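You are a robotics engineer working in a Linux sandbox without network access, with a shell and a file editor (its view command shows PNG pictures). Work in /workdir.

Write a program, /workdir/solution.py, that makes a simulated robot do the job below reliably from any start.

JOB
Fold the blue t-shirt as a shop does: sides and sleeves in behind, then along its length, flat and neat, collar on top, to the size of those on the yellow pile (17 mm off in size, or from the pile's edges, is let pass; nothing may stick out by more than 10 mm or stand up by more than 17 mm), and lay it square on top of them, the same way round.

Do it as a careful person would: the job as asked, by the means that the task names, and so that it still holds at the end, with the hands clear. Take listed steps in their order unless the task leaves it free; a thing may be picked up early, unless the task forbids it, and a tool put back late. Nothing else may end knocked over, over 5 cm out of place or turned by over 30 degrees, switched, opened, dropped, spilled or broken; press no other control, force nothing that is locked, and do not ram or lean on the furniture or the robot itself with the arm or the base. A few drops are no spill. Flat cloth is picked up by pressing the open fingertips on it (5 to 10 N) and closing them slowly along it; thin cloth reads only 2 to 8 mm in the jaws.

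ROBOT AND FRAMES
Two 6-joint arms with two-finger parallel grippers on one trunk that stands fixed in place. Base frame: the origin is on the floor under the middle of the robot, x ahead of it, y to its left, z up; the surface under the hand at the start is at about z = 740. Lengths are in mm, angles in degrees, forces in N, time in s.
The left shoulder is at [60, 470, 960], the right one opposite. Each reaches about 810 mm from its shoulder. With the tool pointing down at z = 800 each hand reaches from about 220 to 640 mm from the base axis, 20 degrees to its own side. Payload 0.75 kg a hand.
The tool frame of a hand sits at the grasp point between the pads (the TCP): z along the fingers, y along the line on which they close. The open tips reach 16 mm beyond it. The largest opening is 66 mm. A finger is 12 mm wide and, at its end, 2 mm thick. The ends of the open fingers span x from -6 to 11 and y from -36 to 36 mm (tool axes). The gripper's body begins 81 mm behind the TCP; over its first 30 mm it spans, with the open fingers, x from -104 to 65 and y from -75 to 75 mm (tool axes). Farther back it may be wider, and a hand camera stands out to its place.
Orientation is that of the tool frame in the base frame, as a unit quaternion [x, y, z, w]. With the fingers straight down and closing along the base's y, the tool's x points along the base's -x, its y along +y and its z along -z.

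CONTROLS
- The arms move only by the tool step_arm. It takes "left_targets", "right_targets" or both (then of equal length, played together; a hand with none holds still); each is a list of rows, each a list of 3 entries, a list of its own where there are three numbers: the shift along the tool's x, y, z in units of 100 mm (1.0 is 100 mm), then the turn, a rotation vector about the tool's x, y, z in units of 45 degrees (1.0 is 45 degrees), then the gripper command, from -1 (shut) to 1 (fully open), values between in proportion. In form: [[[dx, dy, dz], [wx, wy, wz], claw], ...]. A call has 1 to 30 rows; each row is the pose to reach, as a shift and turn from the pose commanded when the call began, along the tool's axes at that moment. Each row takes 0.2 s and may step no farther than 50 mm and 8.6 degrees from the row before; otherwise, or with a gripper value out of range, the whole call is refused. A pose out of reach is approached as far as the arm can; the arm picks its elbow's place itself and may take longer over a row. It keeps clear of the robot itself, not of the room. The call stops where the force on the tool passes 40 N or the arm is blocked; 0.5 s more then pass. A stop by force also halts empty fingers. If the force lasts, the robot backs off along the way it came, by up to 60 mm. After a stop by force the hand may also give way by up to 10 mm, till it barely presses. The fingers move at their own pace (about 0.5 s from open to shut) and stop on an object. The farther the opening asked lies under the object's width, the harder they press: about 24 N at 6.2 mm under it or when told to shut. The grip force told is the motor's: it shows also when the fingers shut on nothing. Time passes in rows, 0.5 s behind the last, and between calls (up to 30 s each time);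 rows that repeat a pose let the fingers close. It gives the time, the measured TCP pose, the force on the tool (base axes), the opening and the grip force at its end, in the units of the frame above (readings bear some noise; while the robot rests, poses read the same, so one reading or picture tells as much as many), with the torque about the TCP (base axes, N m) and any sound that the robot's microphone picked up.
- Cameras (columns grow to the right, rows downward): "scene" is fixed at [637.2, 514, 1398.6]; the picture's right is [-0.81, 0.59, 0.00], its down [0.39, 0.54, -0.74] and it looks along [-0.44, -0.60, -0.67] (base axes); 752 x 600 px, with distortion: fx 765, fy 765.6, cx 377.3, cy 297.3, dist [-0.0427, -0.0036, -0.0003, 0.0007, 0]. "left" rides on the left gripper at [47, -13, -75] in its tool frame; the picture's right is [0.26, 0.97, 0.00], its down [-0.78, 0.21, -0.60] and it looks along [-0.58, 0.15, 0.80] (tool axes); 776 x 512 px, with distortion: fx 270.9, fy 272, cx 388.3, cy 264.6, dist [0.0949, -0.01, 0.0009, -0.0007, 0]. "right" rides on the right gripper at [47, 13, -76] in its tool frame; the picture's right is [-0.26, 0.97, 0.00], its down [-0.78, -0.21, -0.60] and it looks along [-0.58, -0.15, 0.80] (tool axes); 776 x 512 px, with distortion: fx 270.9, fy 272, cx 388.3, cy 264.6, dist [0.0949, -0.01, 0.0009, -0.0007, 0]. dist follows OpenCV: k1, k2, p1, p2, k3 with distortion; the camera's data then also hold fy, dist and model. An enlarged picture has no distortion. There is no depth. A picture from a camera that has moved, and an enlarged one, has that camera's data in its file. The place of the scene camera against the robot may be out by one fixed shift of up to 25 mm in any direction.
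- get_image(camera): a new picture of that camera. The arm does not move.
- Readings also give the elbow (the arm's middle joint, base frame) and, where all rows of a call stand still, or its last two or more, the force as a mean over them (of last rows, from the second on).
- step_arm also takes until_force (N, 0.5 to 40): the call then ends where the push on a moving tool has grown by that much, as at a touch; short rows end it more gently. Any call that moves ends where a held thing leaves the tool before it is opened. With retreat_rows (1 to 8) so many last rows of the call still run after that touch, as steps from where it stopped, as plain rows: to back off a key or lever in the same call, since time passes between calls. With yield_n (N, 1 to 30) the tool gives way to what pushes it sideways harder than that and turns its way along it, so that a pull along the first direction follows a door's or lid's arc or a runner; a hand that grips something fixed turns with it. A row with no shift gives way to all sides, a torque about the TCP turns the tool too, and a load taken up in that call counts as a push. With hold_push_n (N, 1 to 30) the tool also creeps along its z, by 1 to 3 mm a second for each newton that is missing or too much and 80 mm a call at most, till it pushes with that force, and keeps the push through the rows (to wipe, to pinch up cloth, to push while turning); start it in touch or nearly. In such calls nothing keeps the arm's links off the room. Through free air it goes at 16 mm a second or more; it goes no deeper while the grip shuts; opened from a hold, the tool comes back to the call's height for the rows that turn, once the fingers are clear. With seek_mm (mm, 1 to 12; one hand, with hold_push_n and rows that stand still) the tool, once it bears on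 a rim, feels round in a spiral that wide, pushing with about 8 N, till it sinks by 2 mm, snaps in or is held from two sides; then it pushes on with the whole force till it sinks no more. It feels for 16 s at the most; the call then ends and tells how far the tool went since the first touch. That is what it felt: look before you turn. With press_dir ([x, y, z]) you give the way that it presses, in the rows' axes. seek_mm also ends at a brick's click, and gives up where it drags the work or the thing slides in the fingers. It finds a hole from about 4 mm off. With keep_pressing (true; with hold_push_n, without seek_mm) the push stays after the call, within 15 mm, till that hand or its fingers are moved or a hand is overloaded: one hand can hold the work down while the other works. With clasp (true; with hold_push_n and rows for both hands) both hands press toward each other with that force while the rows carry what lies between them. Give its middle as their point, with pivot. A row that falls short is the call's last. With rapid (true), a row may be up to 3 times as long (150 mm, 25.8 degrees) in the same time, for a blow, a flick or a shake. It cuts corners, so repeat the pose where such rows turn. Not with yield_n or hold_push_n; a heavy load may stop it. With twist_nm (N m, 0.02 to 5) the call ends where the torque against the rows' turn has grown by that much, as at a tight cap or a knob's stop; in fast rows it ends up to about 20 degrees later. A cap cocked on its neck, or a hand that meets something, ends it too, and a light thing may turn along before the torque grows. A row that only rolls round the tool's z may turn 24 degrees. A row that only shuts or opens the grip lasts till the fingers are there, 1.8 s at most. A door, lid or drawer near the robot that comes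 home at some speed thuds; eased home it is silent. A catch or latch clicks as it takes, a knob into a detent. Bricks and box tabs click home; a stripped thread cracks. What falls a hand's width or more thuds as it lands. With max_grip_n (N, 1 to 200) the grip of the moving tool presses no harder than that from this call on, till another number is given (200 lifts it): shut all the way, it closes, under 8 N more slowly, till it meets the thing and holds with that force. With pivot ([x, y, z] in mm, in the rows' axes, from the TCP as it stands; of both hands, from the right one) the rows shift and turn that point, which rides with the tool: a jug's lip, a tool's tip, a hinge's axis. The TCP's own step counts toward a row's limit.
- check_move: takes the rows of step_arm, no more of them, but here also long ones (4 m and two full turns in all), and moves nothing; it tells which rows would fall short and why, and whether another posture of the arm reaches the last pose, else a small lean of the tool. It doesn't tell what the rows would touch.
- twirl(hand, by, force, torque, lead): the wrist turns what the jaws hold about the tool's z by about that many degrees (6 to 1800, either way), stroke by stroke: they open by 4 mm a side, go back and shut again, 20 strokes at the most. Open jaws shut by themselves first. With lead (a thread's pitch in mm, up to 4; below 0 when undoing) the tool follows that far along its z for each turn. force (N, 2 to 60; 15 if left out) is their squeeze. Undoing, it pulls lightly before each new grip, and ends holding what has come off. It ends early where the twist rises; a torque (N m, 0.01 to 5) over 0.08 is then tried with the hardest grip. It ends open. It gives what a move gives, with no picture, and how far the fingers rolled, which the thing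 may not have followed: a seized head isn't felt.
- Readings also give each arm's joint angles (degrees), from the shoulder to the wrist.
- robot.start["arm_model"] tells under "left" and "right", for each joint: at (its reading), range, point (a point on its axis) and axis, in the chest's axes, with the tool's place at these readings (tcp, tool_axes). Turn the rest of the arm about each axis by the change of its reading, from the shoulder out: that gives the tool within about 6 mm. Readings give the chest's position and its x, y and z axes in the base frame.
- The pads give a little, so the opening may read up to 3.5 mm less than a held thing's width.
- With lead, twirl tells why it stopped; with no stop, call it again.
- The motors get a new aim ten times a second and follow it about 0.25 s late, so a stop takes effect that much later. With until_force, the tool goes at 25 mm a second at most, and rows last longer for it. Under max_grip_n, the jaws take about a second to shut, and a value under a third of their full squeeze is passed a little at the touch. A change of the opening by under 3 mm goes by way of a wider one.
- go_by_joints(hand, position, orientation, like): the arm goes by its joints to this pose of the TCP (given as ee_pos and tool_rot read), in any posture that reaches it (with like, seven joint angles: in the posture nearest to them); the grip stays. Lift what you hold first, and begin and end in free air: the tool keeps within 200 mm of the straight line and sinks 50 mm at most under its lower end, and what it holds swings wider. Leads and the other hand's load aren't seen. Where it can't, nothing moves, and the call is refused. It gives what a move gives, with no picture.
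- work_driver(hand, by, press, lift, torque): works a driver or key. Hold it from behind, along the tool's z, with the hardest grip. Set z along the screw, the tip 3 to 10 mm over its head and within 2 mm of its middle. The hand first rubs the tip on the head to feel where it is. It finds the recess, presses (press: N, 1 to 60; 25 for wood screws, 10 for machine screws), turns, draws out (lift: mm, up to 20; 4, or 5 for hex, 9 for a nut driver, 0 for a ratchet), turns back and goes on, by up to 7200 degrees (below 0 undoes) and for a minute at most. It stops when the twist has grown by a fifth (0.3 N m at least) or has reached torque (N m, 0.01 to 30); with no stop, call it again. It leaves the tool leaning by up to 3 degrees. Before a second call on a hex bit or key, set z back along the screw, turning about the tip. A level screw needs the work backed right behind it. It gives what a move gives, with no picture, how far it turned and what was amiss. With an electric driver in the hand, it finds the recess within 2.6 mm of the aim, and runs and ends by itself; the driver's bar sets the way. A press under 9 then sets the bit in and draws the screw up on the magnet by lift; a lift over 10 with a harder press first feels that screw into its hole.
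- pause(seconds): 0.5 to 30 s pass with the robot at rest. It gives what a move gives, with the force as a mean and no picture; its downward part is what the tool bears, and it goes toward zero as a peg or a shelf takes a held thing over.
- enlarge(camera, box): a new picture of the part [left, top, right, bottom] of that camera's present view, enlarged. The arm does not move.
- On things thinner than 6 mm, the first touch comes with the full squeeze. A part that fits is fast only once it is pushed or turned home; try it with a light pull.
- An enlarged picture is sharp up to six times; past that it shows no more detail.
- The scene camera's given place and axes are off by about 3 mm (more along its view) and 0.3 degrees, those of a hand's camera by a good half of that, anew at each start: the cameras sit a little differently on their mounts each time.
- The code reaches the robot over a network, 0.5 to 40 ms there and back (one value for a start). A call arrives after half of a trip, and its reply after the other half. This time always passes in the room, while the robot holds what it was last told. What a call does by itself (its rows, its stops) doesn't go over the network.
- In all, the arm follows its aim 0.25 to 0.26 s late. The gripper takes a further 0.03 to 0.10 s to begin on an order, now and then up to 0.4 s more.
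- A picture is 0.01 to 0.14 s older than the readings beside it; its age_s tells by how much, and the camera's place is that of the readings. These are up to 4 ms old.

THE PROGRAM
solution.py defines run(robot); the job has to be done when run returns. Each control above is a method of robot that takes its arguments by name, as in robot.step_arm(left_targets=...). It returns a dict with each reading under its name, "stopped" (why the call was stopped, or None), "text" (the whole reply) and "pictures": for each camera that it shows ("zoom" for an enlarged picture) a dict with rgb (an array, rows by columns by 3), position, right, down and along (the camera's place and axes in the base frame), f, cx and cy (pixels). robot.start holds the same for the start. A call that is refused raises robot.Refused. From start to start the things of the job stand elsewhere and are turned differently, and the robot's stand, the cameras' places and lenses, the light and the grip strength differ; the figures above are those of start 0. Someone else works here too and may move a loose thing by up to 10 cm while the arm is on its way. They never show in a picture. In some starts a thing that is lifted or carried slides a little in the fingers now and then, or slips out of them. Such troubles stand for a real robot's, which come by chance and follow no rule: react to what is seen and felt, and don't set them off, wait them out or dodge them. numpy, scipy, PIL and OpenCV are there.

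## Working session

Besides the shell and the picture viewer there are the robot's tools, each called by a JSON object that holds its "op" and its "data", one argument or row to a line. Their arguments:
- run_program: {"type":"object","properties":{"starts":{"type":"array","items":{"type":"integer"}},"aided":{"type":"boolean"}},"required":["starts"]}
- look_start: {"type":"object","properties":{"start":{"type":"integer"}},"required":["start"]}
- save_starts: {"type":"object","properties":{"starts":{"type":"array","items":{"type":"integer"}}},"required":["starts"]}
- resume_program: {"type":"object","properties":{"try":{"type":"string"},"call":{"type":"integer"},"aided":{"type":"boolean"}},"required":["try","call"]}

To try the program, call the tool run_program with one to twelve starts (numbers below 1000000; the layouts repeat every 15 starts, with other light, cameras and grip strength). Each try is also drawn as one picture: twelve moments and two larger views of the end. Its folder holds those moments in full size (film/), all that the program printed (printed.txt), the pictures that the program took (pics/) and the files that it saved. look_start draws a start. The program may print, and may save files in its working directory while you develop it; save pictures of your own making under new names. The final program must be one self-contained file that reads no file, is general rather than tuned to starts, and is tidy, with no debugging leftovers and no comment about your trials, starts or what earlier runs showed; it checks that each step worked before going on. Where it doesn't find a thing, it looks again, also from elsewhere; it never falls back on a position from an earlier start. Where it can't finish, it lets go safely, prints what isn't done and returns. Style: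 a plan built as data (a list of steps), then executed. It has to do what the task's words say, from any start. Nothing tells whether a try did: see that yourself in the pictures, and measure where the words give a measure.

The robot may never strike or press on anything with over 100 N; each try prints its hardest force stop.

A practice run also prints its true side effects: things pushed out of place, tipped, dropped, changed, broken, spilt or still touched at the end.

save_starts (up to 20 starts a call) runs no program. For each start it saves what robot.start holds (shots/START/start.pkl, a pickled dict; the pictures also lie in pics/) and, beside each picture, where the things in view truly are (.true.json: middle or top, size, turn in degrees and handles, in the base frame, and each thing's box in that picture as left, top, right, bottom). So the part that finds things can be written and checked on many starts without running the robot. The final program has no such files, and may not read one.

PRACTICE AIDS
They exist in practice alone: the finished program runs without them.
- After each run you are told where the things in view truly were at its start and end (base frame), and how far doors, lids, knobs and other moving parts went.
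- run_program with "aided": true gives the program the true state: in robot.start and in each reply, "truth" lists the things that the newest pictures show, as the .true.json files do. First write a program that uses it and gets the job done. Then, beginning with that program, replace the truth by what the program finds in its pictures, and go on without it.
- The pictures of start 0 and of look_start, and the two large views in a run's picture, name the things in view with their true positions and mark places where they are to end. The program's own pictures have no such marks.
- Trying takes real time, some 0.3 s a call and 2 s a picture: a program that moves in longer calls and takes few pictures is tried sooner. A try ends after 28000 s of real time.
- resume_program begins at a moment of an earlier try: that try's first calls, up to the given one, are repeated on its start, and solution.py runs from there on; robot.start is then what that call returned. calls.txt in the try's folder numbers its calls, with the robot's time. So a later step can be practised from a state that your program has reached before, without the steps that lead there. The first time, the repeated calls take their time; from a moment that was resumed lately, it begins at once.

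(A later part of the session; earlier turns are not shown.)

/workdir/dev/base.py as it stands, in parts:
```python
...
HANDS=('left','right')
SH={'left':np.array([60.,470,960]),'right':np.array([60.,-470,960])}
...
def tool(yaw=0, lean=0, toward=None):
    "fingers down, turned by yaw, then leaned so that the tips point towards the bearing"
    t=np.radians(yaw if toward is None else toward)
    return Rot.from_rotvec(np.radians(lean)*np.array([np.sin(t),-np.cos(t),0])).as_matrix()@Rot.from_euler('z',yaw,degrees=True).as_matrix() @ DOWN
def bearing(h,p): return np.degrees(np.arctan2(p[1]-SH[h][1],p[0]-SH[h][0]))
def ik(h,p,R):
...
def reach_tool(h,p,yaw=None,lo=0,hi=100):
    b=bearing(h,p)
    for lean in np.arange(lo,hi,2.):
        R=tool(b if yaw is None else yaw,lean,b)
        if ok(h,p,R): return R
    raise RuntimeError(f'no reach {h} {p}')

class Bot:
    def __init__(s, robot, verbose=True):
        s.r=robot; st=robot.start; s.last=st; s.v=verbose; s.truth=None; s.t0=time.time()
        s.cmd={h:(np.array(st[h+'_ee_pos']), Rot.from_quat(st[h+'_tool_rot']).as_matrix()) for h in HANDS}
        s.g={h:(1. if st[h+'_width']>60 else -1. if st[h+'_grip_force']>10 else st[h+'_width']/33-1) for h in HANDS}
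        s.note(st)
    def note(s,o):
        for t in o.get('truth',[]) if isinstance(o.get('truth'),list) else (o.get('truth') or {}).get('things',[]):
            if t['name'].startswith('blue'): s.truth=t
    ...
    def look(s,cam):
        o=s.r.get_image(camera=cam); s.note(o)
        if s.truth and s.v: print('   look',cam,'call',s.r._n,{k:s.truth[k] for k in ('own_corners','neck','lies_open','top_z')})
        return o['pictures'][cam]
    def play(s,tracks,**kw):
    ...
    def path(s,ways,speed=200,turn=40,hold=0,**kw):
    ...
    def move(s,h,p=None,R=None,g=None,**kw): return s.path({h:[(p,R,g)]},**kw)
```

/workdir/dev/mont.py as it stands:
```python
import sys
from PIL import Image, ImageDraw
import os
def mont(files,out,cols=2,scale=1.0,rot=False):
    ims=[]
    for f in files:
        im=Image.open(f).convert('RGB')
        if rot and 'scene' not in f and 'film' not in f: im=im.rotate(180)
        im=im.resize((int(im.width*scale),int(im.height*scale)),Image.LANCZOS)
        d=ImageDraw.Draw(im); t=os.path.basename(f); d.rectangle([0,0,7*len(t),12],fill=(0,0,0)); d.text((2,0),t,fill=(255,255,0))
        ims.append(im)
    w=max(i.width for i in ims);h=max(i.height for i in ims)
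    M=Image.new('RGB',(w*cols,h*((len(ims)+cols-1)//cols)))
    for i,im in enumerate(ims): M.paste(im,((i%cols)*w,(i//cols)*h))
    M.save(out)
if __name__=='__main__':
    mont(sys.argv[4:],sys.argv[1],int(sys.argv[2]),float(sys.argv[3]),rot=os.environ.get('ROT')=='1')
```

View /workdir/view/a.png

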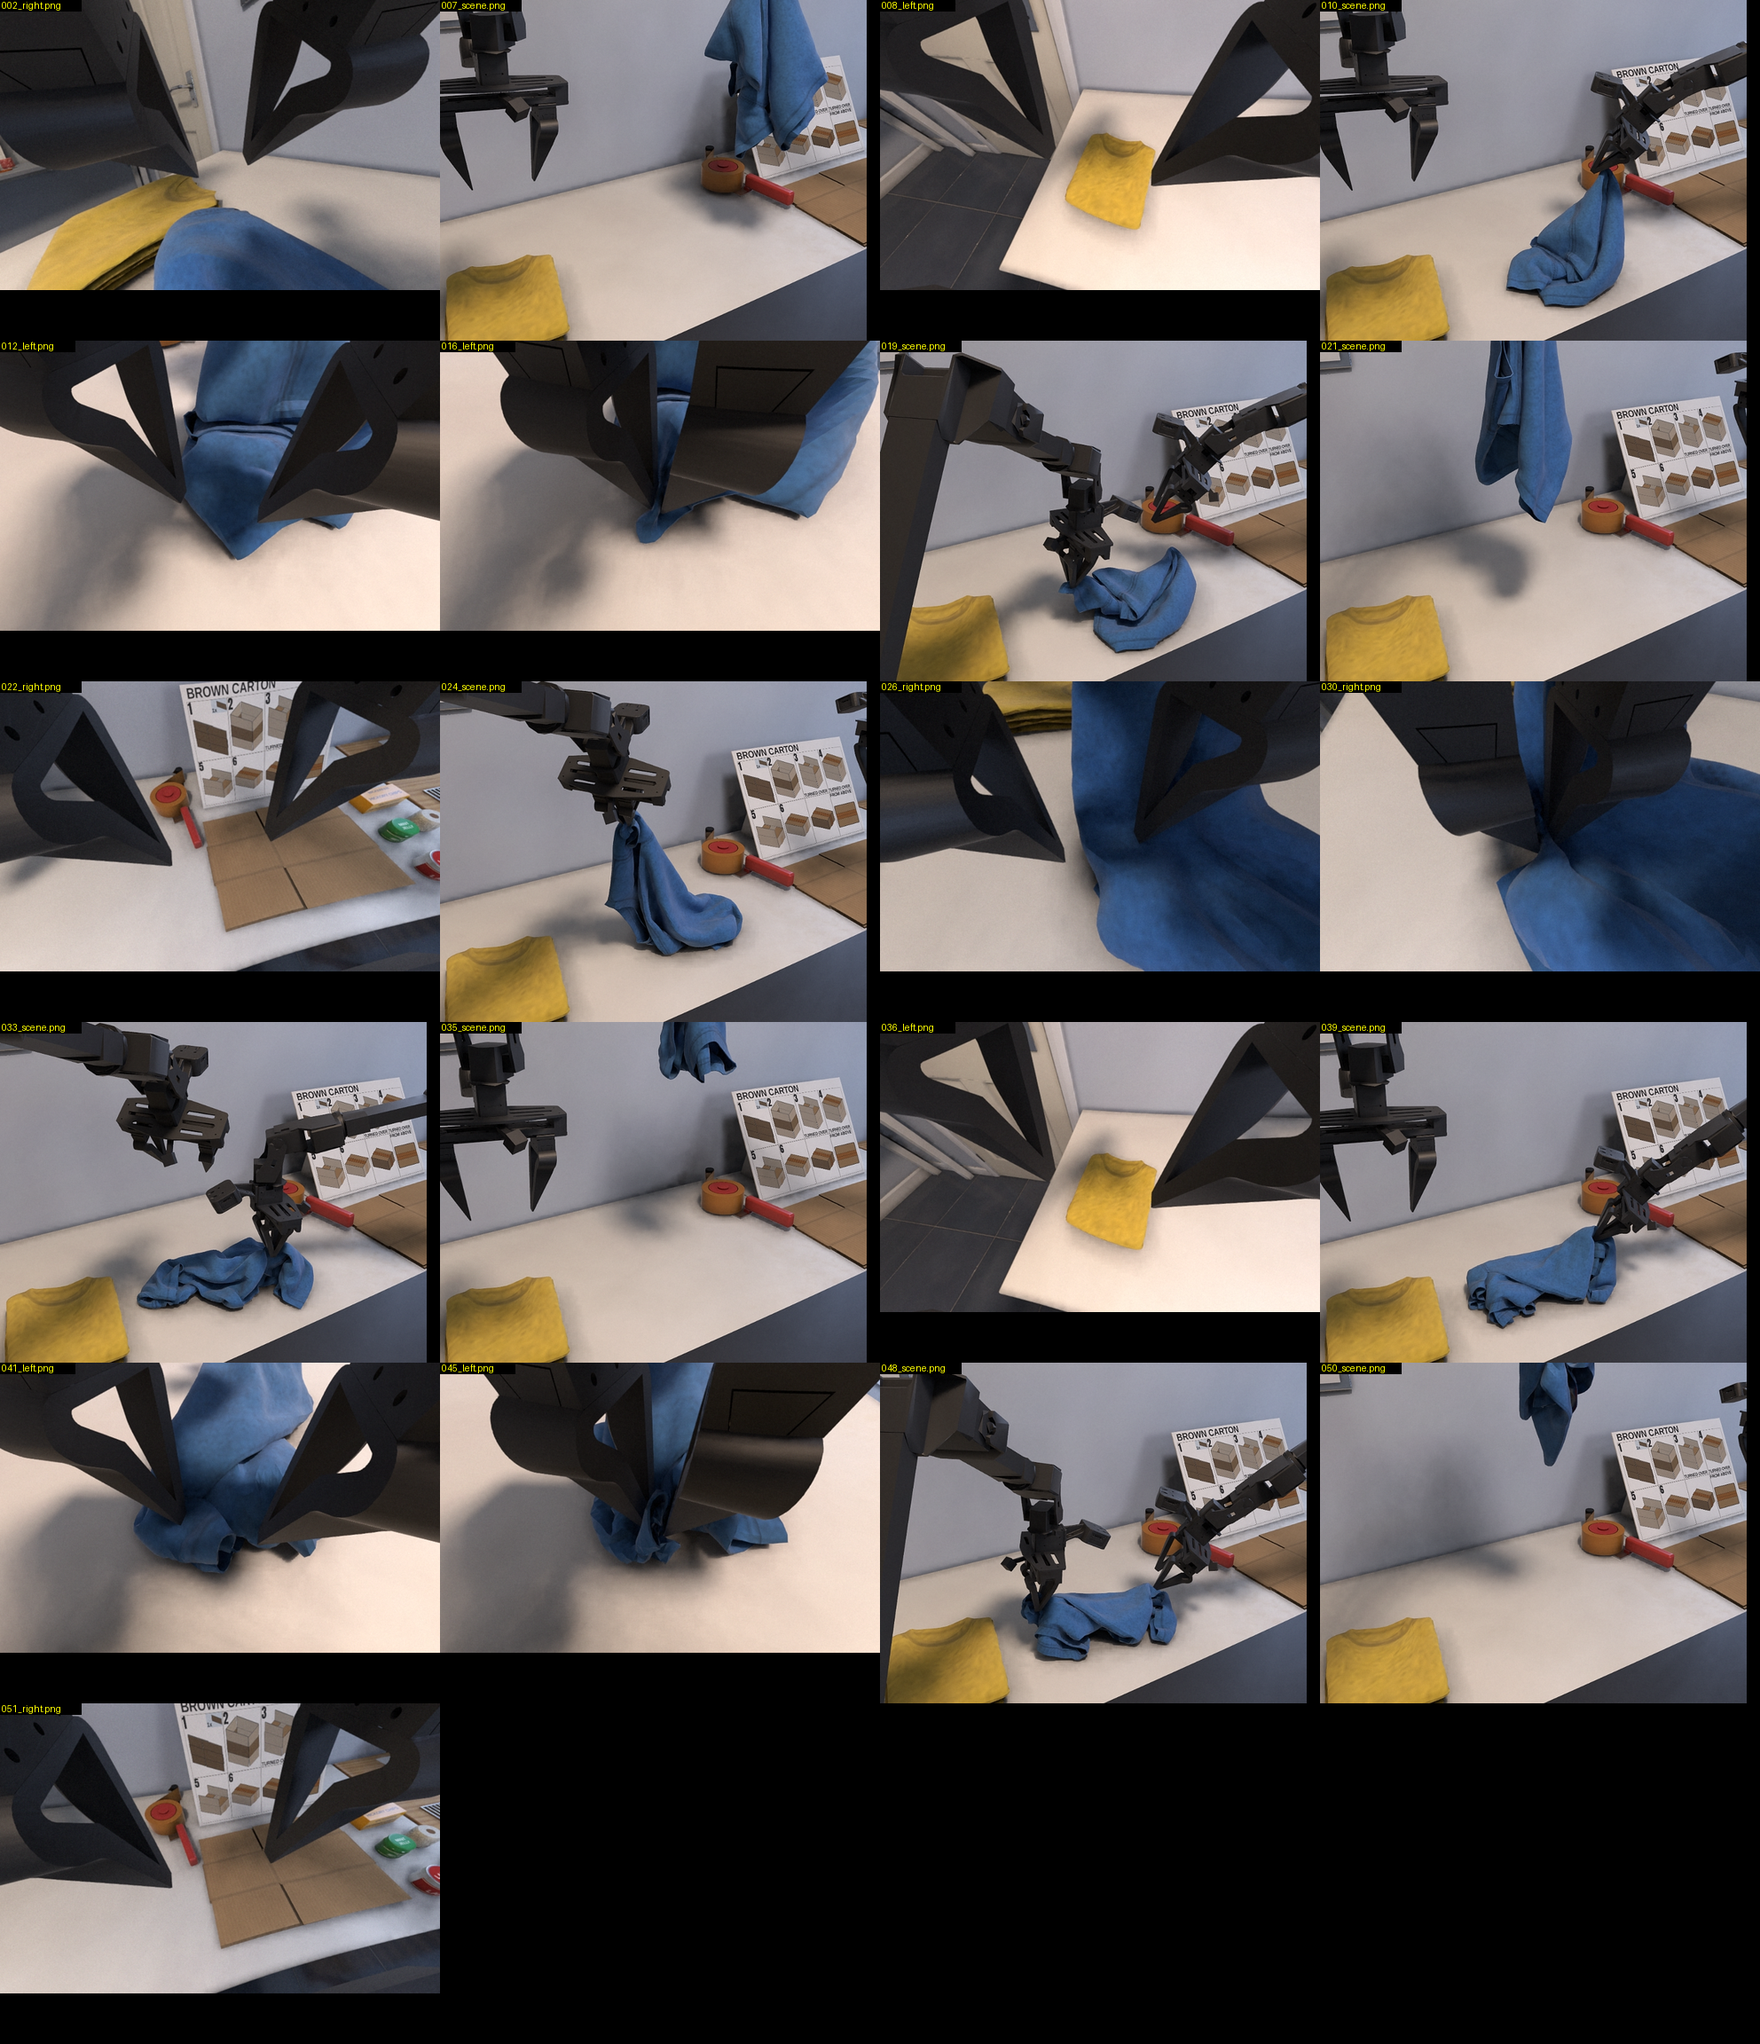

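```bash
cd /workdir; grep -E "look scene|lowest|#(18|17|19|5) " runs/004_start14/printed.txt | cut -c1-230;  grep -E "lowest" runs/004_start{0,1,7}/printed.txt; P=runs/004_start14/pics;  ROT=1 python3 dev/mont.py view/a.png 2 1.2 $P/007_scene.png $P/021_scene.png $P/024_scene.png $P/012_left.png
```

```text
t=5.0 real=23 #5 right cmd [447. 142. 783.] err [-3.6  0.9  0.9] w 0.0 F [-1.2, -1.3, 1.6] 
   look scene call 7 {'own_corners': [[360.0, -170.0, 1085.0], [324.0, -117.0, 978.0], [401.0, -90.0, 944.0], [460.0, -93.0, 1098.0]], 'neck': [397.0, -85.0, 1065.0], 'lies_open': 0.13, 'top_z': 1290.0}
lowest 2 349.29999999999995
   look scene call 10 {'own_corners': [[356.0, -39.0, 741.0], [326.0, 94.0, 742.0], [390.0, 133.0, 741.0], [439.0, 28.0, 775.0]], 'neck': [383.0, 52.0, 772.0], 'lies_open': 0.22, 'top_z': 927.0}
t=23.8 real=155 #17 right cmd [400. -48. 929.] err [-0.6 -0.5 -3.5] w 66.0 F [-1.7, -1.0, -0.4] 
   look scene call 18 {'own_corners': [[357.0, -32.0, 743.0], [309.0, 91.0, 742.0], [391.0, 139.0, 819.0], [449.0, 45.0, 766.0]], 'neck': [383.0, 65.0, 789.0], 'lies_open': 0.27, 'top_z': 837.0}
t=27.3 real=182 #19 right cmd [ 300. -330. 1050.] err [-1.   0.4 -6.2] w 66.0 F [-0.1, -0.3, -2.3] 
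t=27.3 real=182 #19 left cmd [ 400.  102. 1420.] err [ -4.3   4.8 -15.7] w 3.8 F [-3.4, 5.2, -7.5] 
   look scene call 20 {'own_corners': [[364.0, 89.0, 946.0], [389.0, 120.0, 1100.0], [416.0, 96.0, 1383.0], [489.0, 142.0, 983.0]], 'neck': [389.0, 142.0, 1222.0], 'lies_open': 0.12, 'top_z': 1415.0}
lowest 0 458.29999999999995
   look scene call 23 {'own_corners': [[362.0, -21.0, 741.0], [405.0, 56.0, 742.0], [405.0, 130.0, 997.0], [496.0, -32.0, 741.0]], 'neck': [428.0, 126.0, 812.0], 'lies_open': 0.21, 'top_z': 1023.0}
   look scene call 31 {'own_corners': [[299.0, -23.0, 742.0], [396.0, 56.0, 742.0], [407.0, 171.0, 761.0], [496.0, -32.0, 741.0]], 'neck': [451.0, 149.0, 742.0], 'lies_open': 0.29, 'top_z': 843.0}
   look scene call 33 {'own_corners': [[381.0, -33.0, 1250.0], [395.0, -21.0, 1291.0], [426.0, 40.0, 1129.0], [499.0, -62.0, 1129.0]], 'neck': [359.0, 18.0, 1143.0], 'lies_open': 0.13, 'top_z': 1433.0}
lowest 2 275.0
   look scene call 36 {'own_corners': [[328.0, 9.0, 754.0], [391.0, 46.0, 750.0], [422.0, 182.0, 741.0], [467.0, 61.0, 741.0]], 'neck': [354.0, 156.0, 747.0], 'lies_open': 0.22, 'top_z': 853.0}
   look scene call 44 {'own_corners': [[323.0, 2.0, 760.0], [389.0, 51.0, 749.0], [417.0, 189.0, 829.0], [466.0, 61.0, 741.0]], 'neck': [377.0, 191.0, 758.0], 'lies_open': 0.24, 'top_z': 858.0}
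   look scene call 46 {'own_corners': [[457.0, 17.0, 1037.0], [331.0, 41.0, 1210.0], [406.0, 99.0, 1389.0], [435.0, 81.0, 1129.0]], 'neck': [406.0, 95.0, 1320.0], 'lies_open': 0.11, 'top_z': 1416.0}
runs/004_start0/printed.txt:lowest 2 357.0
runs/004_start0/printed.txt:lowest 0 406.29999999999995
runs/004_start0/printed.txt:lowest 2 213.9000000000001
runs/004_start1/printed.txt:lowest 2 357.4000000000001
runs/004_start1/printed.txt:lowest 0 380.4000000000001
runs/004_start1/printed.txt:lowest 2 220.70000000000005
runs/004_start7/printed.txt:lowest 2 376.4000000000001
runs/004_start7/printed.txt:lowest 0 422.79999999999995
runs/004_start7/printed.txt:lowest 2 232.20000000000005
```

View /workdir/view/a.png

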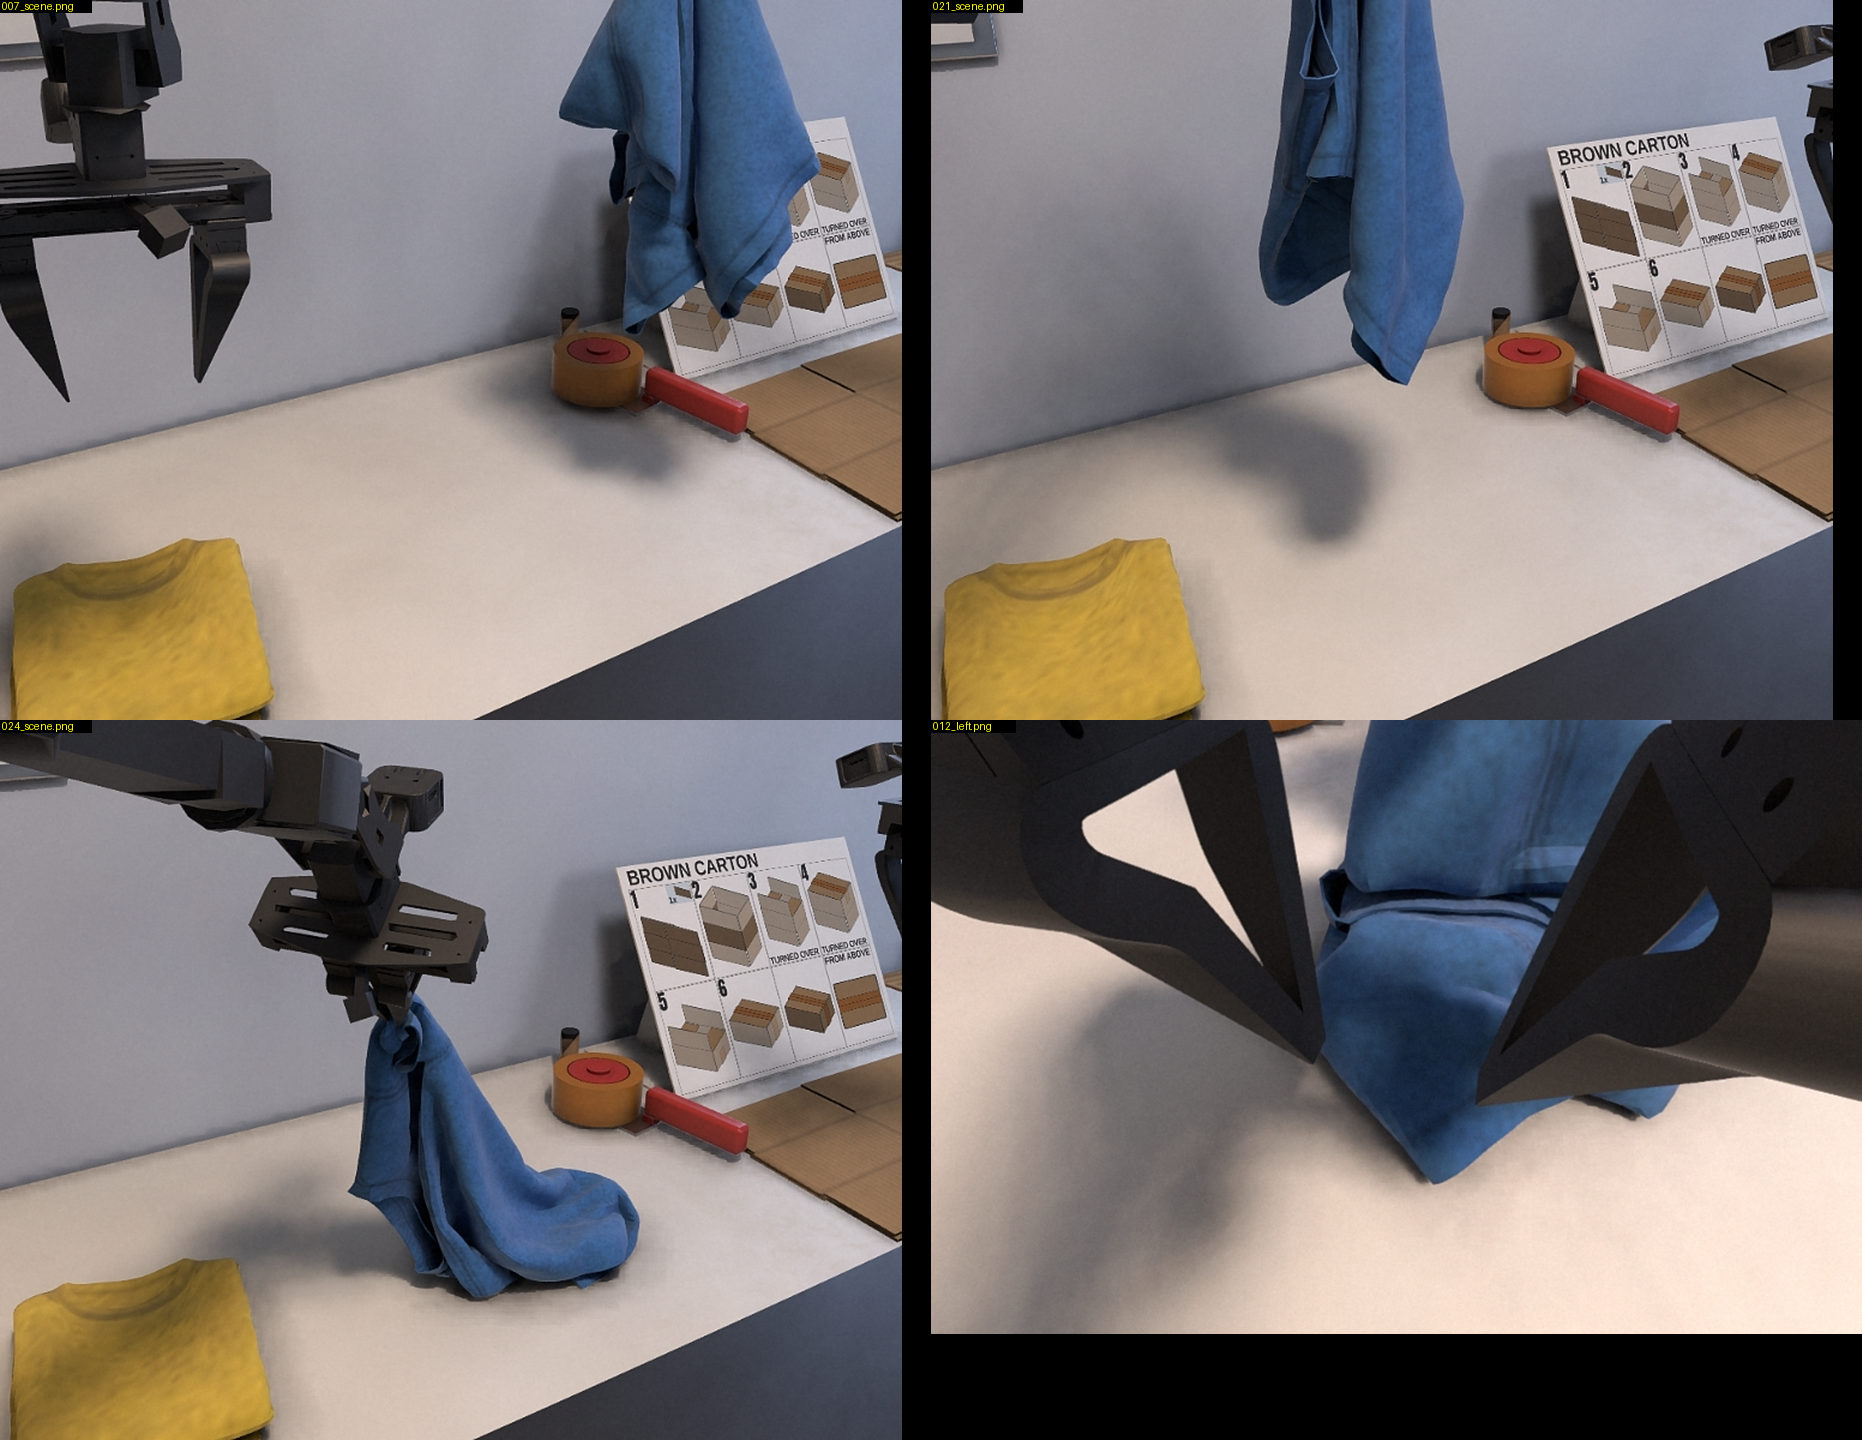

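```bash
cd /workdir/dev; python3 - <<'EOF'
s=open('base.py').read()
s=s.replace("class Bot:",'''LOG=open('log.txt','w')
def log(*a): print(*a,file=LOG,flush=True)
def fk(h,q):
    up=np.radians(90-q[1]-11.3); b0=np.radians(q[0]); fo=up-np.radians(q[2]-11.3)
    d=lambda e:np.array([np.cos(b0)*np.cos(e),np.sin(b0)*np.cos(e),np.sin(e)])
    M=Rot.from_euler('ZY',[b0,-fo]).as_matrix()@Rot.from_euler('XYX',q[3:],degrees=True).as_matrix()
    R=np.c_[-M[:,2],M[:,1],M[:,0]]
    return SH[h]+305.9*d(up)+300*d(fo)+199.7*R[:,2],R
def joints(h,p,R):
    d,q=ik(h,p,R)
    if abs(q[3])>90: q[3:]=[(q[3]+360)%360-180,-q[4],(q[5]+360)%360-180]
    return q
def ok(h,p,R):
    d,_=ik(h,p,R); q=joints(h,p,R)
    return d<598 and q[2]<165 and -100<q[1]<68 and -100<q[4]<122 and abs(q[5])<168
class Bot:
    def swing(s,goals,speed=250,**kw):
        qs={h:(joints(h,*s.cmd[h]),joints(h,*g[:2])) for h,g in goals.items()}
        n=2
        while True:
            tr={h:[(*fk(h,a+(b-a)*i/n),s.g[h]+((goals[h][2] if len(goals[h])>2 else s.g[h])-s.g[h])*i/n) for i in range(n+1)] for h,(a,b) in qs.items()}
            if all(np.linalg.norm(u[0]-v[0])<speed*.196 and Rot.from_matrix(u[1].T@v[1]).magnitude()<.145 for t in tr.values() for u,v in zip(t,t[1:])): break
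            n+=1
        return s.play({h:t[1:] for h,t in tr.items()},**kw)''').replace("s.v: print(","s.v: log(")
open('base.py','w').write(s)
EOF
cat > exp3.py <<'EOF'
def close(b,h,n=5):
    p,R=b.cmd[h]; g=b.g[h]
    b.play({h:[(p+[0,0,-.3*(i%2)],R,g+(-1-g)*min(1,i/n)) for i in range(1,n+2)]})
def air_grab(b,h,i):
    for k in range(2):
        t=np.array(b.truth['own_corners'][i])+[0,0,14]
        be=bearing(h,t); R=tool(be,85); z=R[:,2]
        if k==0:
            b.swing({h:(t-130*z-[0,0,20],R,1)}); b.look(h); b.look('scene')
    b.move(h,t+5*z+[0,0,4],R,speed=150); b.look(h)
    close(b,h,3); b.look(h)
def run(robot):
    b=Bot(robot)
    c=np.array(b.truth['centre']); y0=c[1]-110
    h='right'; o='left'
    b.path({'left':[([300,330,1050],tool(0),1)],'right':[(c+[0,0,120],reach_tool(h,c+[0,0,120]),0)]})
    b.move(h,c+[0,0,15]); close(b,h,3)
    top=np.array([380,y0,1330.])
    b.move(h,b.cmd[h][0]+[0,0,60],reach_tool(h,b.cmd[h][0]+[0,0,60]))
    b.swing({h:(top,reach_tool(h,top,lo=80))})
    b.look('scene')
    C=np.array(b.truth['own_corners']); i=2+C[2:,2].argmin()
    air_grab(b,o,i)
    b.move(h,g=1)
    top=np.array([380,y0+30,1400.])
    away=np.array([250,-300,1200.])
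    b.swing({h:(away,tool(bearing(h,away),80),1)})
    b.swing({o:(top,reach_tool(o,top,lo=80))})
    b.look(h); b.look('scene')
    air_grab(b,h,5-i)
    pl=np.array([400,y0+190,1200.]); pr=np.array([400,y0-190,1200.])
    b.swing({o:(pl,tool(-70,70)),h:(pr,tool(70,70))}); b.look('scene')
    for w in (200,210,220):
        b.path({o:[([400,y0+w,1200],)],h:[([400,y0-w,1200],)]}); b.look('scene')
    w=210
    def both(x,z,lean): return ([x,y0+w,z],tool(-80,lean)),([x,y0-w,z],tool(80,lean))
    W=[both(620,1120,60),both(600,1020,55),both(400,830,45),both(260,775,45)]
    b.path({o:[x[0] for x in W],h:[x[1] for x in W]},speed=150); b.look('scene')
    b.path({o:[(None,None,0)],h:[(None,None,0)]})
    b.path({k:[(b.cmd[k][0]-60*b.cmd[k][1][:,2],),(b.cmd[k][0]+[0,0,200]-60*b.cmd[k][1][:,2],None,1)] for k in HANDS})
    b.swing({'left':([350,330,1050],tool(0),1),'right':([350,-330,1050],tool(0),1)}); b.look('scene')
    for k,sg in (('right',-1),('left',1)):
        p=np.array([400,y0+sg*60,1040.]); b.swing({k:(p,reach_tool(k,p,0))}); b.look(k)
        b.swing({k:([350,sg*330,1050],tool(0))})
EOF
cat base.py exp3.py > ../solution.py; python3 -c "
exec(open('base.py').read())
for q in ([20,10,80,30,50,10],[20,10,80,-30,-50,100]):
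    print(joints('left',*fk('left',np.array(q,float))))
"
```

```text
[20. 10. 80. 30. 50. 10.]
[ 20.  10.  80. -30. -50. 100.]
```

{"op": "run_program", "data": {
  "starts": [14,1,12],
  "aided": true
}}

```text
start 14: the program ran to its end; ended at 64 s after 45 calls; force stops 2, the hardest at 40 N; side effects: tee pile was pushed out of place; picture: runs/005_start14/film.png
truly, at the start (base frame, mm): blue t-shirt middle [447.0, 142.0, 768.0], its own corners (two of the hem, then the upper outer ends) [[498.0, 83.0, 742.0], [410.0, 122.0, 741.0], [512.0, 200.0, 741.0], [495.0, 158.0, 776.0]], the middle of its top edge [485.0, 167.0, 769.0], 22% lying open; folded yellow t-shirt middle [429.0, 345.0, 771.0], turned -98.0 degrees; folded yellow t-shirt middle [439.0, 342.0, 750.0], turned -101.0 degrees; red tape gun middle [589.0, -256.0, 769.0], turned 10.0 degrees; brown carton left bottom flap middle [305.0, -405.0, 749.0], turned to 0.0 degrees (shut 90.0, open 0.0); brown carton left wall middle [395.0, -405.0, 749.0], turned to 2.0 degrees (shut 90.0, open 0.0); brown carton left top flap middle [485.0, -405.0, 749.0], turned to 0.0 degrees (shut 90.0, open 0.0)
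truly, at the end (base frame, mm): blue t-shirt middle [414.0, 230.0, 768.0], its own corners (two of the hem, then the upper outer ends) [[463.0, 95.0, 742.0], [545.0, 216.0, 742.0], [491.0, 302.0, 782.0], [286.0, 199.0, 754.0]], the middle of its top edge [423.0, 326.0, 792.0], 36% lying open; folded yellow t-shirt middle [430.0, 327.0, 775.0], turned -97.0 degrees; brown carton left wall middle [395.0, -405.0, 749.0], turned to 2.0 degrees (shut 90.0, open 0.0); brown carton left bottom flap middle [305.0, -405.0, 749.0], turned to 0.0 degrees (shut 90.0, open 0.0); folded yellow t-shirt middle [448.0, 395.0, 750.0], turned -98.0 degrees; brown carton middle [395.0, -440.0, 742.0], turned -90.0 degrees; brown carton front bottom flap middle [301.0, -440.0, 742.0], turned to 0.0 degrees (shut 90.0, open 0.0); brown carton left top flap middle [485.0, -405.0, 749.0], turned to 0.0 degrees (shut 90.0, open 0.0); brown carton front top flap middle [489.0, -440.0, 742.0], turned to 0.0 degrees (shut 90.0, open 0.0); red tape gun middle [589.0, -256.0, 769.0], turned 10.0 degrees; brown carton back wall middle [395.0, -610.0, 752.0], turned to 178.0 degrees (shut 90.0, open 0.0); brown carton back bottom flap middle [301.0, -610.0, 752.0], turned to 0.0 degrees (shut 90.0, open 0.0); brown carton back top flap middle [489.0, -610.0, 752.0], turned to 0.0 degrees (shut 90.0, open 0.0); light switch rocker middle [783.0, 320.0, 1193.0], turned to 7.0 degrees (shut -7.0, open 7.0); leaflet middle [679.0, -545.0, 873.0], turned -90.0 degrees
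truly, parts that move: brown carton left bottom flap turns from 90 (shut) to 0 (open) degrees: 0 at the start, 0 to 0 on the way, 0 at the end; brown carton left wall turns from 90 (shut) to 0 (open) degrees: 2 at the start, 2 to 2 on the way, 2 at the end; brown carton left top flap turns from 90 (shut) to 0 (open) degrees: 0 at the start, 0 to 0 on the way, 0 at the end; light switch rocker turns from -7 (shut) to 7 (open) degrees: 7 at the start, 7 to 7 on the way, 7 at the end; brown carton front bottom flap turns from 90 (shut) to 0 (open) degrees: 0 at the start, 0 to 0 on the way, 0 at the end; brown carton front top flap turns from 90 (shut) to 0 (open) degrees: 0 at the start, 0 to 0 on the way, 0 at the end; brown carton back wall turns from 90 (shut) to 0 (open) degrees: 178 at the start, 178 to 178 on the way, 178 at the end; brown carton back top flap turns from 90 (shut) to 0 (open) degrees: 0 at the start, 0 to 0 on the way, 0 at the end

start 1: the program ran to its end; ended at 62 s after 45 calls; force stops 0; side effects: none; picture: runs/005_start1/film.png
truly, at the start (base frame, mm): blue t-shirt middle [435.0, 90.0, 768.0], its own corners (two of the hem, then the upper outer ends) [[467.0, 19.0, 742.0], [394.0, 80.0, 741.0], [513.0, 127.0, 741.0], [485.0, 91.0, 777.0]], the middle of its top edge [477.0, 102.0, 769.0], 22% lying open; folded yellow t-shirt middle [396.0, 341.0, 771.0], turned -99.0 degrees; folded yellow t-shirt middle [406.0, 338.0, 750.0], turned -102.0 degrees; red tape gun middle [589.0, -256.0, 769.0], turned 10.0 degrees; brown carton left bottom flap middle [305.0, -405.0, 749.0], turned to 0.0 degrees (shut 90.0, open 0.0); brown carton left wall middle [395.0, -405.0, 749.0], turned to 2.0 degrees (shut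 90.0, open 0.0); brown carton left top flap middle [485.0, -405.0, 749.0], turned to 0.0 degrees (shut 90.0, open 0.0)
truly, at the end (base frame, mm): blue t-shirt middle [332.0, -52.0, 754.0], its own corners (two of the hem, then the upper outer ends) [[312.0, -221.0, 742.0], [474.0, -71.0, 744.0], [278.0, 170.0, 741.0], [263.0, -228.0, 752.0]], the middle of its top edge [292.0, -71.0, 758.0], 45% lying open; brown carton left bottom flap middle [305.0, -405.0, 749.0], turned to 0.0 degrees (shut 90.0, open 0.0); brown carton left wall middle [395.0, -405.0, 749.0], turned to 2.0 degrees (shut 90.0, open 0.0); brown carton middle [395.0, -440.0, 742.0], turned -90.0 degrees; brown carton left top flap middle [485.0, -405.0, 749.0], turned to 0.0 degrees (shut 90.0, open 0.0); brown carton front top flap middle [489.0, -440.0, 742.0], turned to 0.0 degrees (shut 90.0, open 0.0); folded yellow t-shirt middle [396.0, 341.0, 771.0], turned -99.0 degrees; red tape gun middle [589.0, -256.0, 769.0], turned 10.0 degrees; folded yellow t-shirt middle [406.0, 338.0, 750.0], turned -102.0 degrees
truly, parts that move: brown carton left bottom flap turns from 90 (shut) to 0 (open) degrees: 0 at the start, 0 to 0 on the way, 0 at the end; brown carton left wall turns from 90 (shut) to 0 (open) degrees: 2 at the start, 2 to 2 on the way, 2 at the end; brown carton left top flap turns from 90 (shut) to 0 (open) degrees: 0 at the start, 0 to 0 on the way, 0 at the end; brown carton front top flap turns from 90 (shut) to 0 (open) degrees: 0 at the start, 0 to 0 on the way, 0 at the end

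start 12: the program ran to its end; ended at 62 s after 45 calls; force stops 2, the hardest at 42 N; side effects: none; picture: runs/005_start12/film.png
truly, at the start (base frame, mm): blue t-shirt middle [380.0, 63.0, 768.0], its own corners (two of the hem, then the upper outer ends) [[443.0, 17.0, 742.0], [348.0, 35.0, 741.0], [430.0, 134.0, 741.0], [422.0, 89.0, 777.0]], the middle of its top edge [411.0, 95.0, 769.0], 22% lying open; folded yellow t-shirt middle [410.0, 312.0, 771.0], turned -83.0 degrees; folded yellow t-shirt middle [421.0, 322.0, 750.0], turned -85.0 degrees; red tape gun middle [539.0, -306.0, 769.0], turned 10.0 degrees; brown carton left wall middle [345.0, -455.0, 749.0], turned to 2.0 degrees (shut 90.0, open 0.0); brown carton left bottom flap middle [255.0, -455.0, 749.0], turned to 0.0 degrees (shut 90.0, open 0.0); brown carton left top flap middle [435.0, -455.0, 749.0], turned to 0.0 degrees (shut 90.0, open 0.0)
truly, at the end (base frame, mm): blue t-shirt middle [378.0, -264.0, 762.0], its own corners (two of the hem, then the upper outer ends) [[416.0, -293.0, 795.0], [424.0, -382.0, 775.0], [462.0, -268.0, 750.0], [462.0, -193.0, 746.0]], the middle of its top edge [454.0, -235.0, 744.0], 27% lying open; folded yellow t-shirt middle [402.0, 308.0, 771.0], turned -87.0 degrees; folded yellow t-shirt middle [422.0, 356.0, 750.0], turned -87.0 degrees; brown carton left wall middle [345.0, -455.0, 749.0], turned to 2.0 degrees (shut 90.0, open 0.0); brown carton left top flap middle [435.0, -455.0, 749.0], turned to 0.0 degrees (shut 90.0, open 0.0); brown carton left bottom flap middle [255.0, -455.0, 749.0], turned to 0.0 degrees (shut 90.0, open 0.0); brown carton middle [345.0, -490.0, 742.0], turned -90.0 degrees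; red tape gun middle [539.0, -306.0, 769.0], turned 10.0 degrees; brown carton front top flap middle [439.0, -490.0, 742.0], turned to 0.0 degrees (shut 90.0, open 0.0); brown carton front bottom flap middle [251.0, -490.0, 742.0], turned to 0.0 degrees (shut 90.0, open 0.0); leaflet middle [629.0, -595.0, 873.0], turned -90.0 degrees; brown carton back wall middle [345.0, -660.0, 752.0], turned to 178.0 degrees (shut 90.0, open 0.0); brown carton back top flap middle [439.0, -660.0, 752.0], turned to 0.0 degrees (shut 90.0, open 0.0); brown carton back bottom flap middle [251.0, -660.0, 752.0], turned to 0.0 degrees (shut 90.0, open 0.0)
truly, parts that move: brown carton left wall turns from 90 (shut) to 0 (open) degrees: 2 at the start, 2 to 2 on the way, 2 at the end; brown carton left bottom flap turns from 90 (shut) to 0 (open) degrees: 0 at the start, 0 to 0 on the way, 0 at the end; brown carton left top flap turns from 90 (shut) to 0 (open) degrees: 0 at the start, 0 to 0 on the way, 0 at the end; brown carton front bottom flap turns from 90 (shut) to 0 (open) degrees: 0 at the start, 0 to 0 on the way, 0 at the end; brown carton front top flap turns from 90 (shut) to 0 (open) degrees: 0 at the start, 0 to 0 on the way, 0 at the end; brown carton back bottom flap turns from 90 (shut) to 0 (open) degrees: 0 at the start, 0 to 0 on the way, 0 at the end; brown carton back wall turns from 90 (shut) to 0 (open) degrees: 178 at the start, 178 to 178 on the way, 178 at the end; brown carton back top flap turns from 90 (shut) to 0 (open) degrees: 0 at the start, 0 to 0 on the way, 0 at the end
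```

```bash
cd /workdir; grep -v "mean force" runs/005_start1/log.txt | sed 's/own_corners//; s/\.0,/,/g; s/\.0\]/]/g' | cut -c1-200 | tail -n +4; grep -A1 -B1 -E "stopped|force.*passed|out of reach" runs/005_start12/log.txt | cut -c1-300 | head -20; P=runs/005_start1/pics;  ROT=1 python3 dev/mont.py view/a.png 5 0.5 $(ls $P/*.png | tail -n +4)
```

```text
t=10.0 real=44 #4 right cmd [435.  90. 783.] err [0.1 2.6 3. ] w 2.4 F [0.6, -0.4, 1.6] 
t=11.1 real=50 #5 right cmd [435.  90. 843.] err [ -3.2  -3.3 -18.1] w 2.2 F [0, 0.8, -2.8] 
t=13.8 real=62 #6 right cmd [ 380.  -20. 1330.] err [-1.1  2.3 -1.8] w 2.2 F [3.5, 4.8, 5] 
   look scene call 7 {'': [[415, -89, 1119], [311, -48, 998], [367, 42, 966], [446, -10, 1166]], 'neck': [377, 41, 1113], 'lies_open': 0.14, 'top_z': 1329.0}
t=17.0 real=74 #8 left cmd [292. 147. 971.] err [ 1.  -0.9  3.7] w 66.0 F [0.3, -0.3, 2.5] 
   look left call 9 {'': [[427, -79, 1115], [322, -45, 994], [374, 46, 965], [448, -1, 1165]], 'neck': [379, 45, 1113], 'lies_open': 0.14, 'top_z': 1327.0}
   look scene call 10 {'': [[426, -79, 1115], [321, -44, 994], [374, 46, 965], [447, -1, 1165]], 'neck': [380, 45, 1113], 'lies_open': 0.14, 'top_z': 1327.0}
t=18.7 real=82 #11 left cmd [377.  42. 983.] err [-3.1  0.9  1.1] w 66.0 F [-2.9, 2.5, 0.9] 
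   look left call 12 {'': [[425, -81, 1115], [321, -35, 992], [386, 42, 969], [451, -6, 1166]], 'neck': [388, 46, 1112], 'lies_open': 0.14, 'top_z': 1327.0}
t=20.9 real=94 #13 left cmd [377.  42. 983.] err [-0.8  0.8 -0.8] w 1.5 F [-2.5, 2.3, 2.1] 
   look left call 14 {'': [[429, -77, 1114], [322, -48, 993], [369, 32, 966], [448, 2, 1164]], 'neck': [377, 43, 1112], 'lies_open': 0.14, 'top_z': 1327.0}
t=22.9 real=110 #15 right cmd [ 380.  -20. 1330.] err [-1.1  2.5 -2.7] w 66.0 F [1.3, 1.6, 3.5] 
t=25.1 real=123 #16 right cmd [ 250. -300. 1200.] err [ 0.4 -3.3  4.9] w 66.0 F [0.1, 0.6, 2.5] 
t=28.1 real=137 #17 left cmd [ 380.   10. 1400.] err [ 2.5 -2.8  0.8] w 1.5 F [-2.2, 5.8, -4.6] 
   look right call 18 {'': [[384, 13, 949], [385, 12, 1095], [369, -26, 1368], [325, -6, 956]], 'neck': [425, -72, 1157], 'lies_open': 0.12, 'top_z': 1417.0}
   look scene call 19 {'': [[379, 22, 949], [384, 18, 1094], [368, -24, 1368], [322, 6, 955]], 'neck': [423, -70, 1156], 'lies_open': 0.12, 'top_z': 1417.0}
t=30.3 real=149 #20 right cmd [ 260. -107.  960.] err [2.5 1.4 8.4] w 66.0 F [1.2, 1.6, 1.9] 
   look right call 21 {'': [[400, -11, 948], [397, -4, 1094], [369, -25, 1368], [342, -18, 953]], 'neck': [425, -90, 1162], 'lies_open': 0.12, 'top_z': 1417.0}
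   look scene call 22 {'': [[397, -7, 948], [396, -2, 1094], [369, -25, 1368], [340, -15, 953]], 'neck': [423, -89, 1162], 'lies_open': 0.12, 'top_z': 1417.0}
t=31.9 real=157 #23 right cmd [343. -11. 971.] err [-4.3 -1.5  3.4] w 66.0 F [-1.8, -3.7, 2] 
   look right call 24 {'': [[397, -3, 948], [396, 1, 1094], [368, -23, 1368], [338, -4, 953]], 'neck': [414, -90, 1160], 'lies_open': 0.12, 'top_z': 1417.0}
t=38.6 real=180 #25 right cmd [343. -11. 971.] err [-2.1 -0.5  1.6] w 3.5 F [-2, -2.6, 1] 
   look right call 26 {'': [[372, -9, 949], [390, -4, 1095], [365, -22, 1369], [341, -3, 952]], 'neck': [401, -89, 1160], 'lies_open': 0.11, 'top_z': 1417.0}
t=41.7 real=198 #27 left cmd [ 400.  170. 1200.] err [ 2.9 -1.1 -1.5] w 1.5 F [4.5, -2.3, 1.5] 
t=41.7 real=198 #27 right cmd [ 400. -210. 1200.] err [ -1.2   1.  -10.4] w 3.5 F [-0.4, 0.7, -2.9] 
   look scene call 28 {'': [[418, -215, 1146], [411, -119, 1089], [385, 146, 1141], [400, -207, 1164]], 'neck': [409, -63, 1118], 'lies_open': 0.22, 'top_z': 1207.0}
t=42.5 real=203 #29 left cmd [ 400.  180. 1200.] err [ 2.5 -1.  -2.9] w 1.5 F [3.9, -2, 2.1] 
t=42.5 real=203 #29 right cmd [ 400. -220. 1200.] err [-0.5 -0.1 -6.1] w 3.5 F [3.1, 2.1, 0.4] 
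   look scene call 30 {'': [[405, -214, 1138], [422, -117, 1068], [384, 152, 1141], [401, -217, 1168]], 'neck': [418, -64, 1131], 'lies_open': 0.22, 'top_z': 1210.0}
t=43.3 real=208 #31 left cmd [ 400.  190. 1200.] err [ 2.2 -1.5 -3. ] w 1.5 F [4.3, -1.8, 1.6] 
t=43.3 real=208 #31 right cmd [ 400. -230. 1200.] err [ 0.5 -0.8 -4.2] w 3.5 F [3.5, 0.7, 0.5] 
   look scene call 32 {'': [[412, -217, 1137], [429, -101, 1043], [382, 158, 1144], [402, -228, 1170]], 'neck': [430, -61, 1144], 'lies_open': 0.23, 'top_z': 1212.0}
t=44.0 real=212 #33 left cmd [ 400.  200. 1200.] err [ 2.2 -2.2 -2.4] w 1.5 F [4.3, -2.1, 1.8] 
t=44.0 real=212 #33 right cmd [ 400. -240. 1200.] err [ 0.8 -1.7 -2.1] w 3.5 F [4.4, 2.4, 2.2] 
   look scene call 34 {'': [[412, -222, 1139], [432, -92, 1028], [380, 165, 1148], [403, -239, 1171]], 'neck': [436, -60, 1162], 'lies_open': 0.23, 'top_z': 1213.0}
t=50.3 real=243 #35 left cmd [260. 190. 775.] err [25.1  2.3 12.4] w 1.5 F [13.8, 4.2, 7.8] 
t=50.3 real=243 #35 right cmd [ 260. -230.  775.] err [7.  5.8 6.3] w 3.5 F [2, 0.2, 1.5] 
   look scene call 36 {'': [[298, -213, 749], [471, -71, 744], [280, 171, 741], [264, -228, 760]], 'neck': [292, -70, 759], 'lies_open': 0.42, 'top_z': 800.0}
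t=51.5 real=251 #37 left cmd [260. 190. 775.] err [25.6  2.3 12.6] w 32.6 F [15.6, 1.8, 6.7] 
t=51.5 real=251 #37 right cmd [ 260. -230.  775.] err [6.1 5.7 5.3] w 33.4 F [1.5, -0.3, 1.5] 
t=52.2 real=254 #38 left cmd [ 253.  232. 1017.] err [  32.7  -39.1 -228.4] w 32.6 F [20.5, -9.2, -11.5] 
t=52.2 real=254 #38 right cmd [ 253. -272. 1017.] err [   8.5   27.1 -217.2] w 33.4 F [1.5, 1.3, -3.8] 
      ["left hand out of reach, approached as far as the arm can: row 1 (row 1: the arm would meet the robot's body; short by 21.0 mm and 0.0 degrees)"] None
t=54.1 real=261 #39 left cmd [ 350.  330. 1050.] err [  28.4  -92.3 -236.2] w 65.6 F [0.9, -0.1, -1.1] 
t=54.1 real=261 #39 right cmd [ 350. -330. 1050.] err [ -71.1   68.4 -244.9] w 66.0 F [-0.3, -0.3, -3.3] 
      ["left hand out of reach, approached as far as the arm can: row 5 (row 5: the arm can't take that pose from this posture; short by 26.0 mm and 7.0 degrees)"] None
   look scene call 40 {'': [[312, -221, 742], [474, -71, 744], [278, 170, 741], [263, -228, 752]], 'neck': [292, -71, 758], 'lies_open': 0.45, 'top_z': 797.0}
t=55.9 real=265 #41 right cmd [ 400.  -80. 1040.] err [-295.9  -27.  -152.5] w 66.0 F [-0.6, -3.7, 0] 
   look right call 42 {'': [[312, -221, 742], [474, -71, 744], [278, 170, 741], [263, -228, 752]], 'neck': [292, -71, 758], 'lies_open': 0.45, 'top_z': 797.0}
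t=57.6 real=267 #43 right cmd [ 350. -330. 1050.] err [ -63.8   74.8 -241.8] w 66.0 F [1, 0.4, 1.2] 
t=60.6 real=268 #44 left cmd [ 400.   40. 1040.] err [14.   2.6  2.1] w 65.6 F [-5.2, 7.7, -3.7] 
      ['left hand out of reach, approached as far as the arm can: row 12 (row 12: joint 4 at its end (1 is at the shoulder); short by 12.0 mm and 4.0 degrees)'] None
   look left call 45 {'': [[312, -221, 742], [474, -71, 744], [278, 170, 741], [263, -228, 752]], 'neck': [292, -71, 758], 'lies_open': 0.45, 'top_z': 797.0}
t=62.0 real=271 #46 left cmd [ 350.  330. 1050.] err [  69.1 -144.    14.7] w 65.6 F [5.6, -5, 1.8] 
      ['left hand out of reach, approached as far as the arm can: row 4 (row 4: joint 4 at its end (1 is at the shoulder); short by 23.0 mm and 3.0 degrees)'] None
t=17.6 real=64 #8 left cmd [334. 221. 746.] err [ 82.  -49.3  39.1] w 65.7 F [-2.7, 2.2, 8.2] 
      ['stops so far: 1, the hardest at 42 N', 'stopped in row 17 (left hand): the force on the tool passed its limit at 42 N (the readings are from after the stop); the commanded pose is now the measured one'] stopped in row 17 (left hand): the force on the tool passed its limit at 42 N (the readin
   look left call 9 {'own_corners': [[442.0, 16.0, 742.0], [342.0, 23.0, 741.0], [424.0, 129.0, 741.0], [405.0, 78.0, 779.0]], 'neck': [398.0, 89.0, 767.0], 'lies_open': 0.22, 'top_z': 807.0}
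--
t=18.6 real=73 #11 left cmd [428. 126. 759.] err [-6.2 40.  31.2] w 66.0 F [1.4, -1.7, -0.4] 
      ['stops so far: 2, the hardest at 42 N', 'stopped in row 2 (left hand): the force on the tool passed its limit at 40 N (the readings are from after the stop); the commanded pose is now the measured one'] stopped in row 2 (left hand): the force on the tool passed its limit at 40 N (the readings
   look left call 12 {'own_corners': [[442.0, 16.0, 742.0], [342.0, 23.0, 741.0], [424.0, 129.0, 741.0], [408.0, 76.0, 780.0]], 'neck': [400.0, 87.0, 768.0], 'lies_open': 0.22, 'top_z': 807.0}
--
t=48.3 real=211 #35 right cmd [ 260. -257.  775.] err [7.7 0.4 6.6] w 4.3 F [3.0, -0.5, 2.7] 
      ["left hand out of reach, approached as far as the arm can: row 28 (row 28: the arm would meet the robot's body; short by 3.0 mm and 0.0 degrees)", "right hand out of reach, approached as far as the arm can: row 28 (row 28: the arm would meet the robot's body; short by 4.0 mm and 0.0 degrees)"
   look scene call 36 {'own_corners': [[410.0, -288.0, 801.0], [424.0, -382.0, 775.0], [462.0, -268.0, 751.0], [461.0, -193.0, 747.0]], 'neck': [453.0, -235.0, 745.0], 'lies_open': 0.26, 'top_z': 805.0}
```

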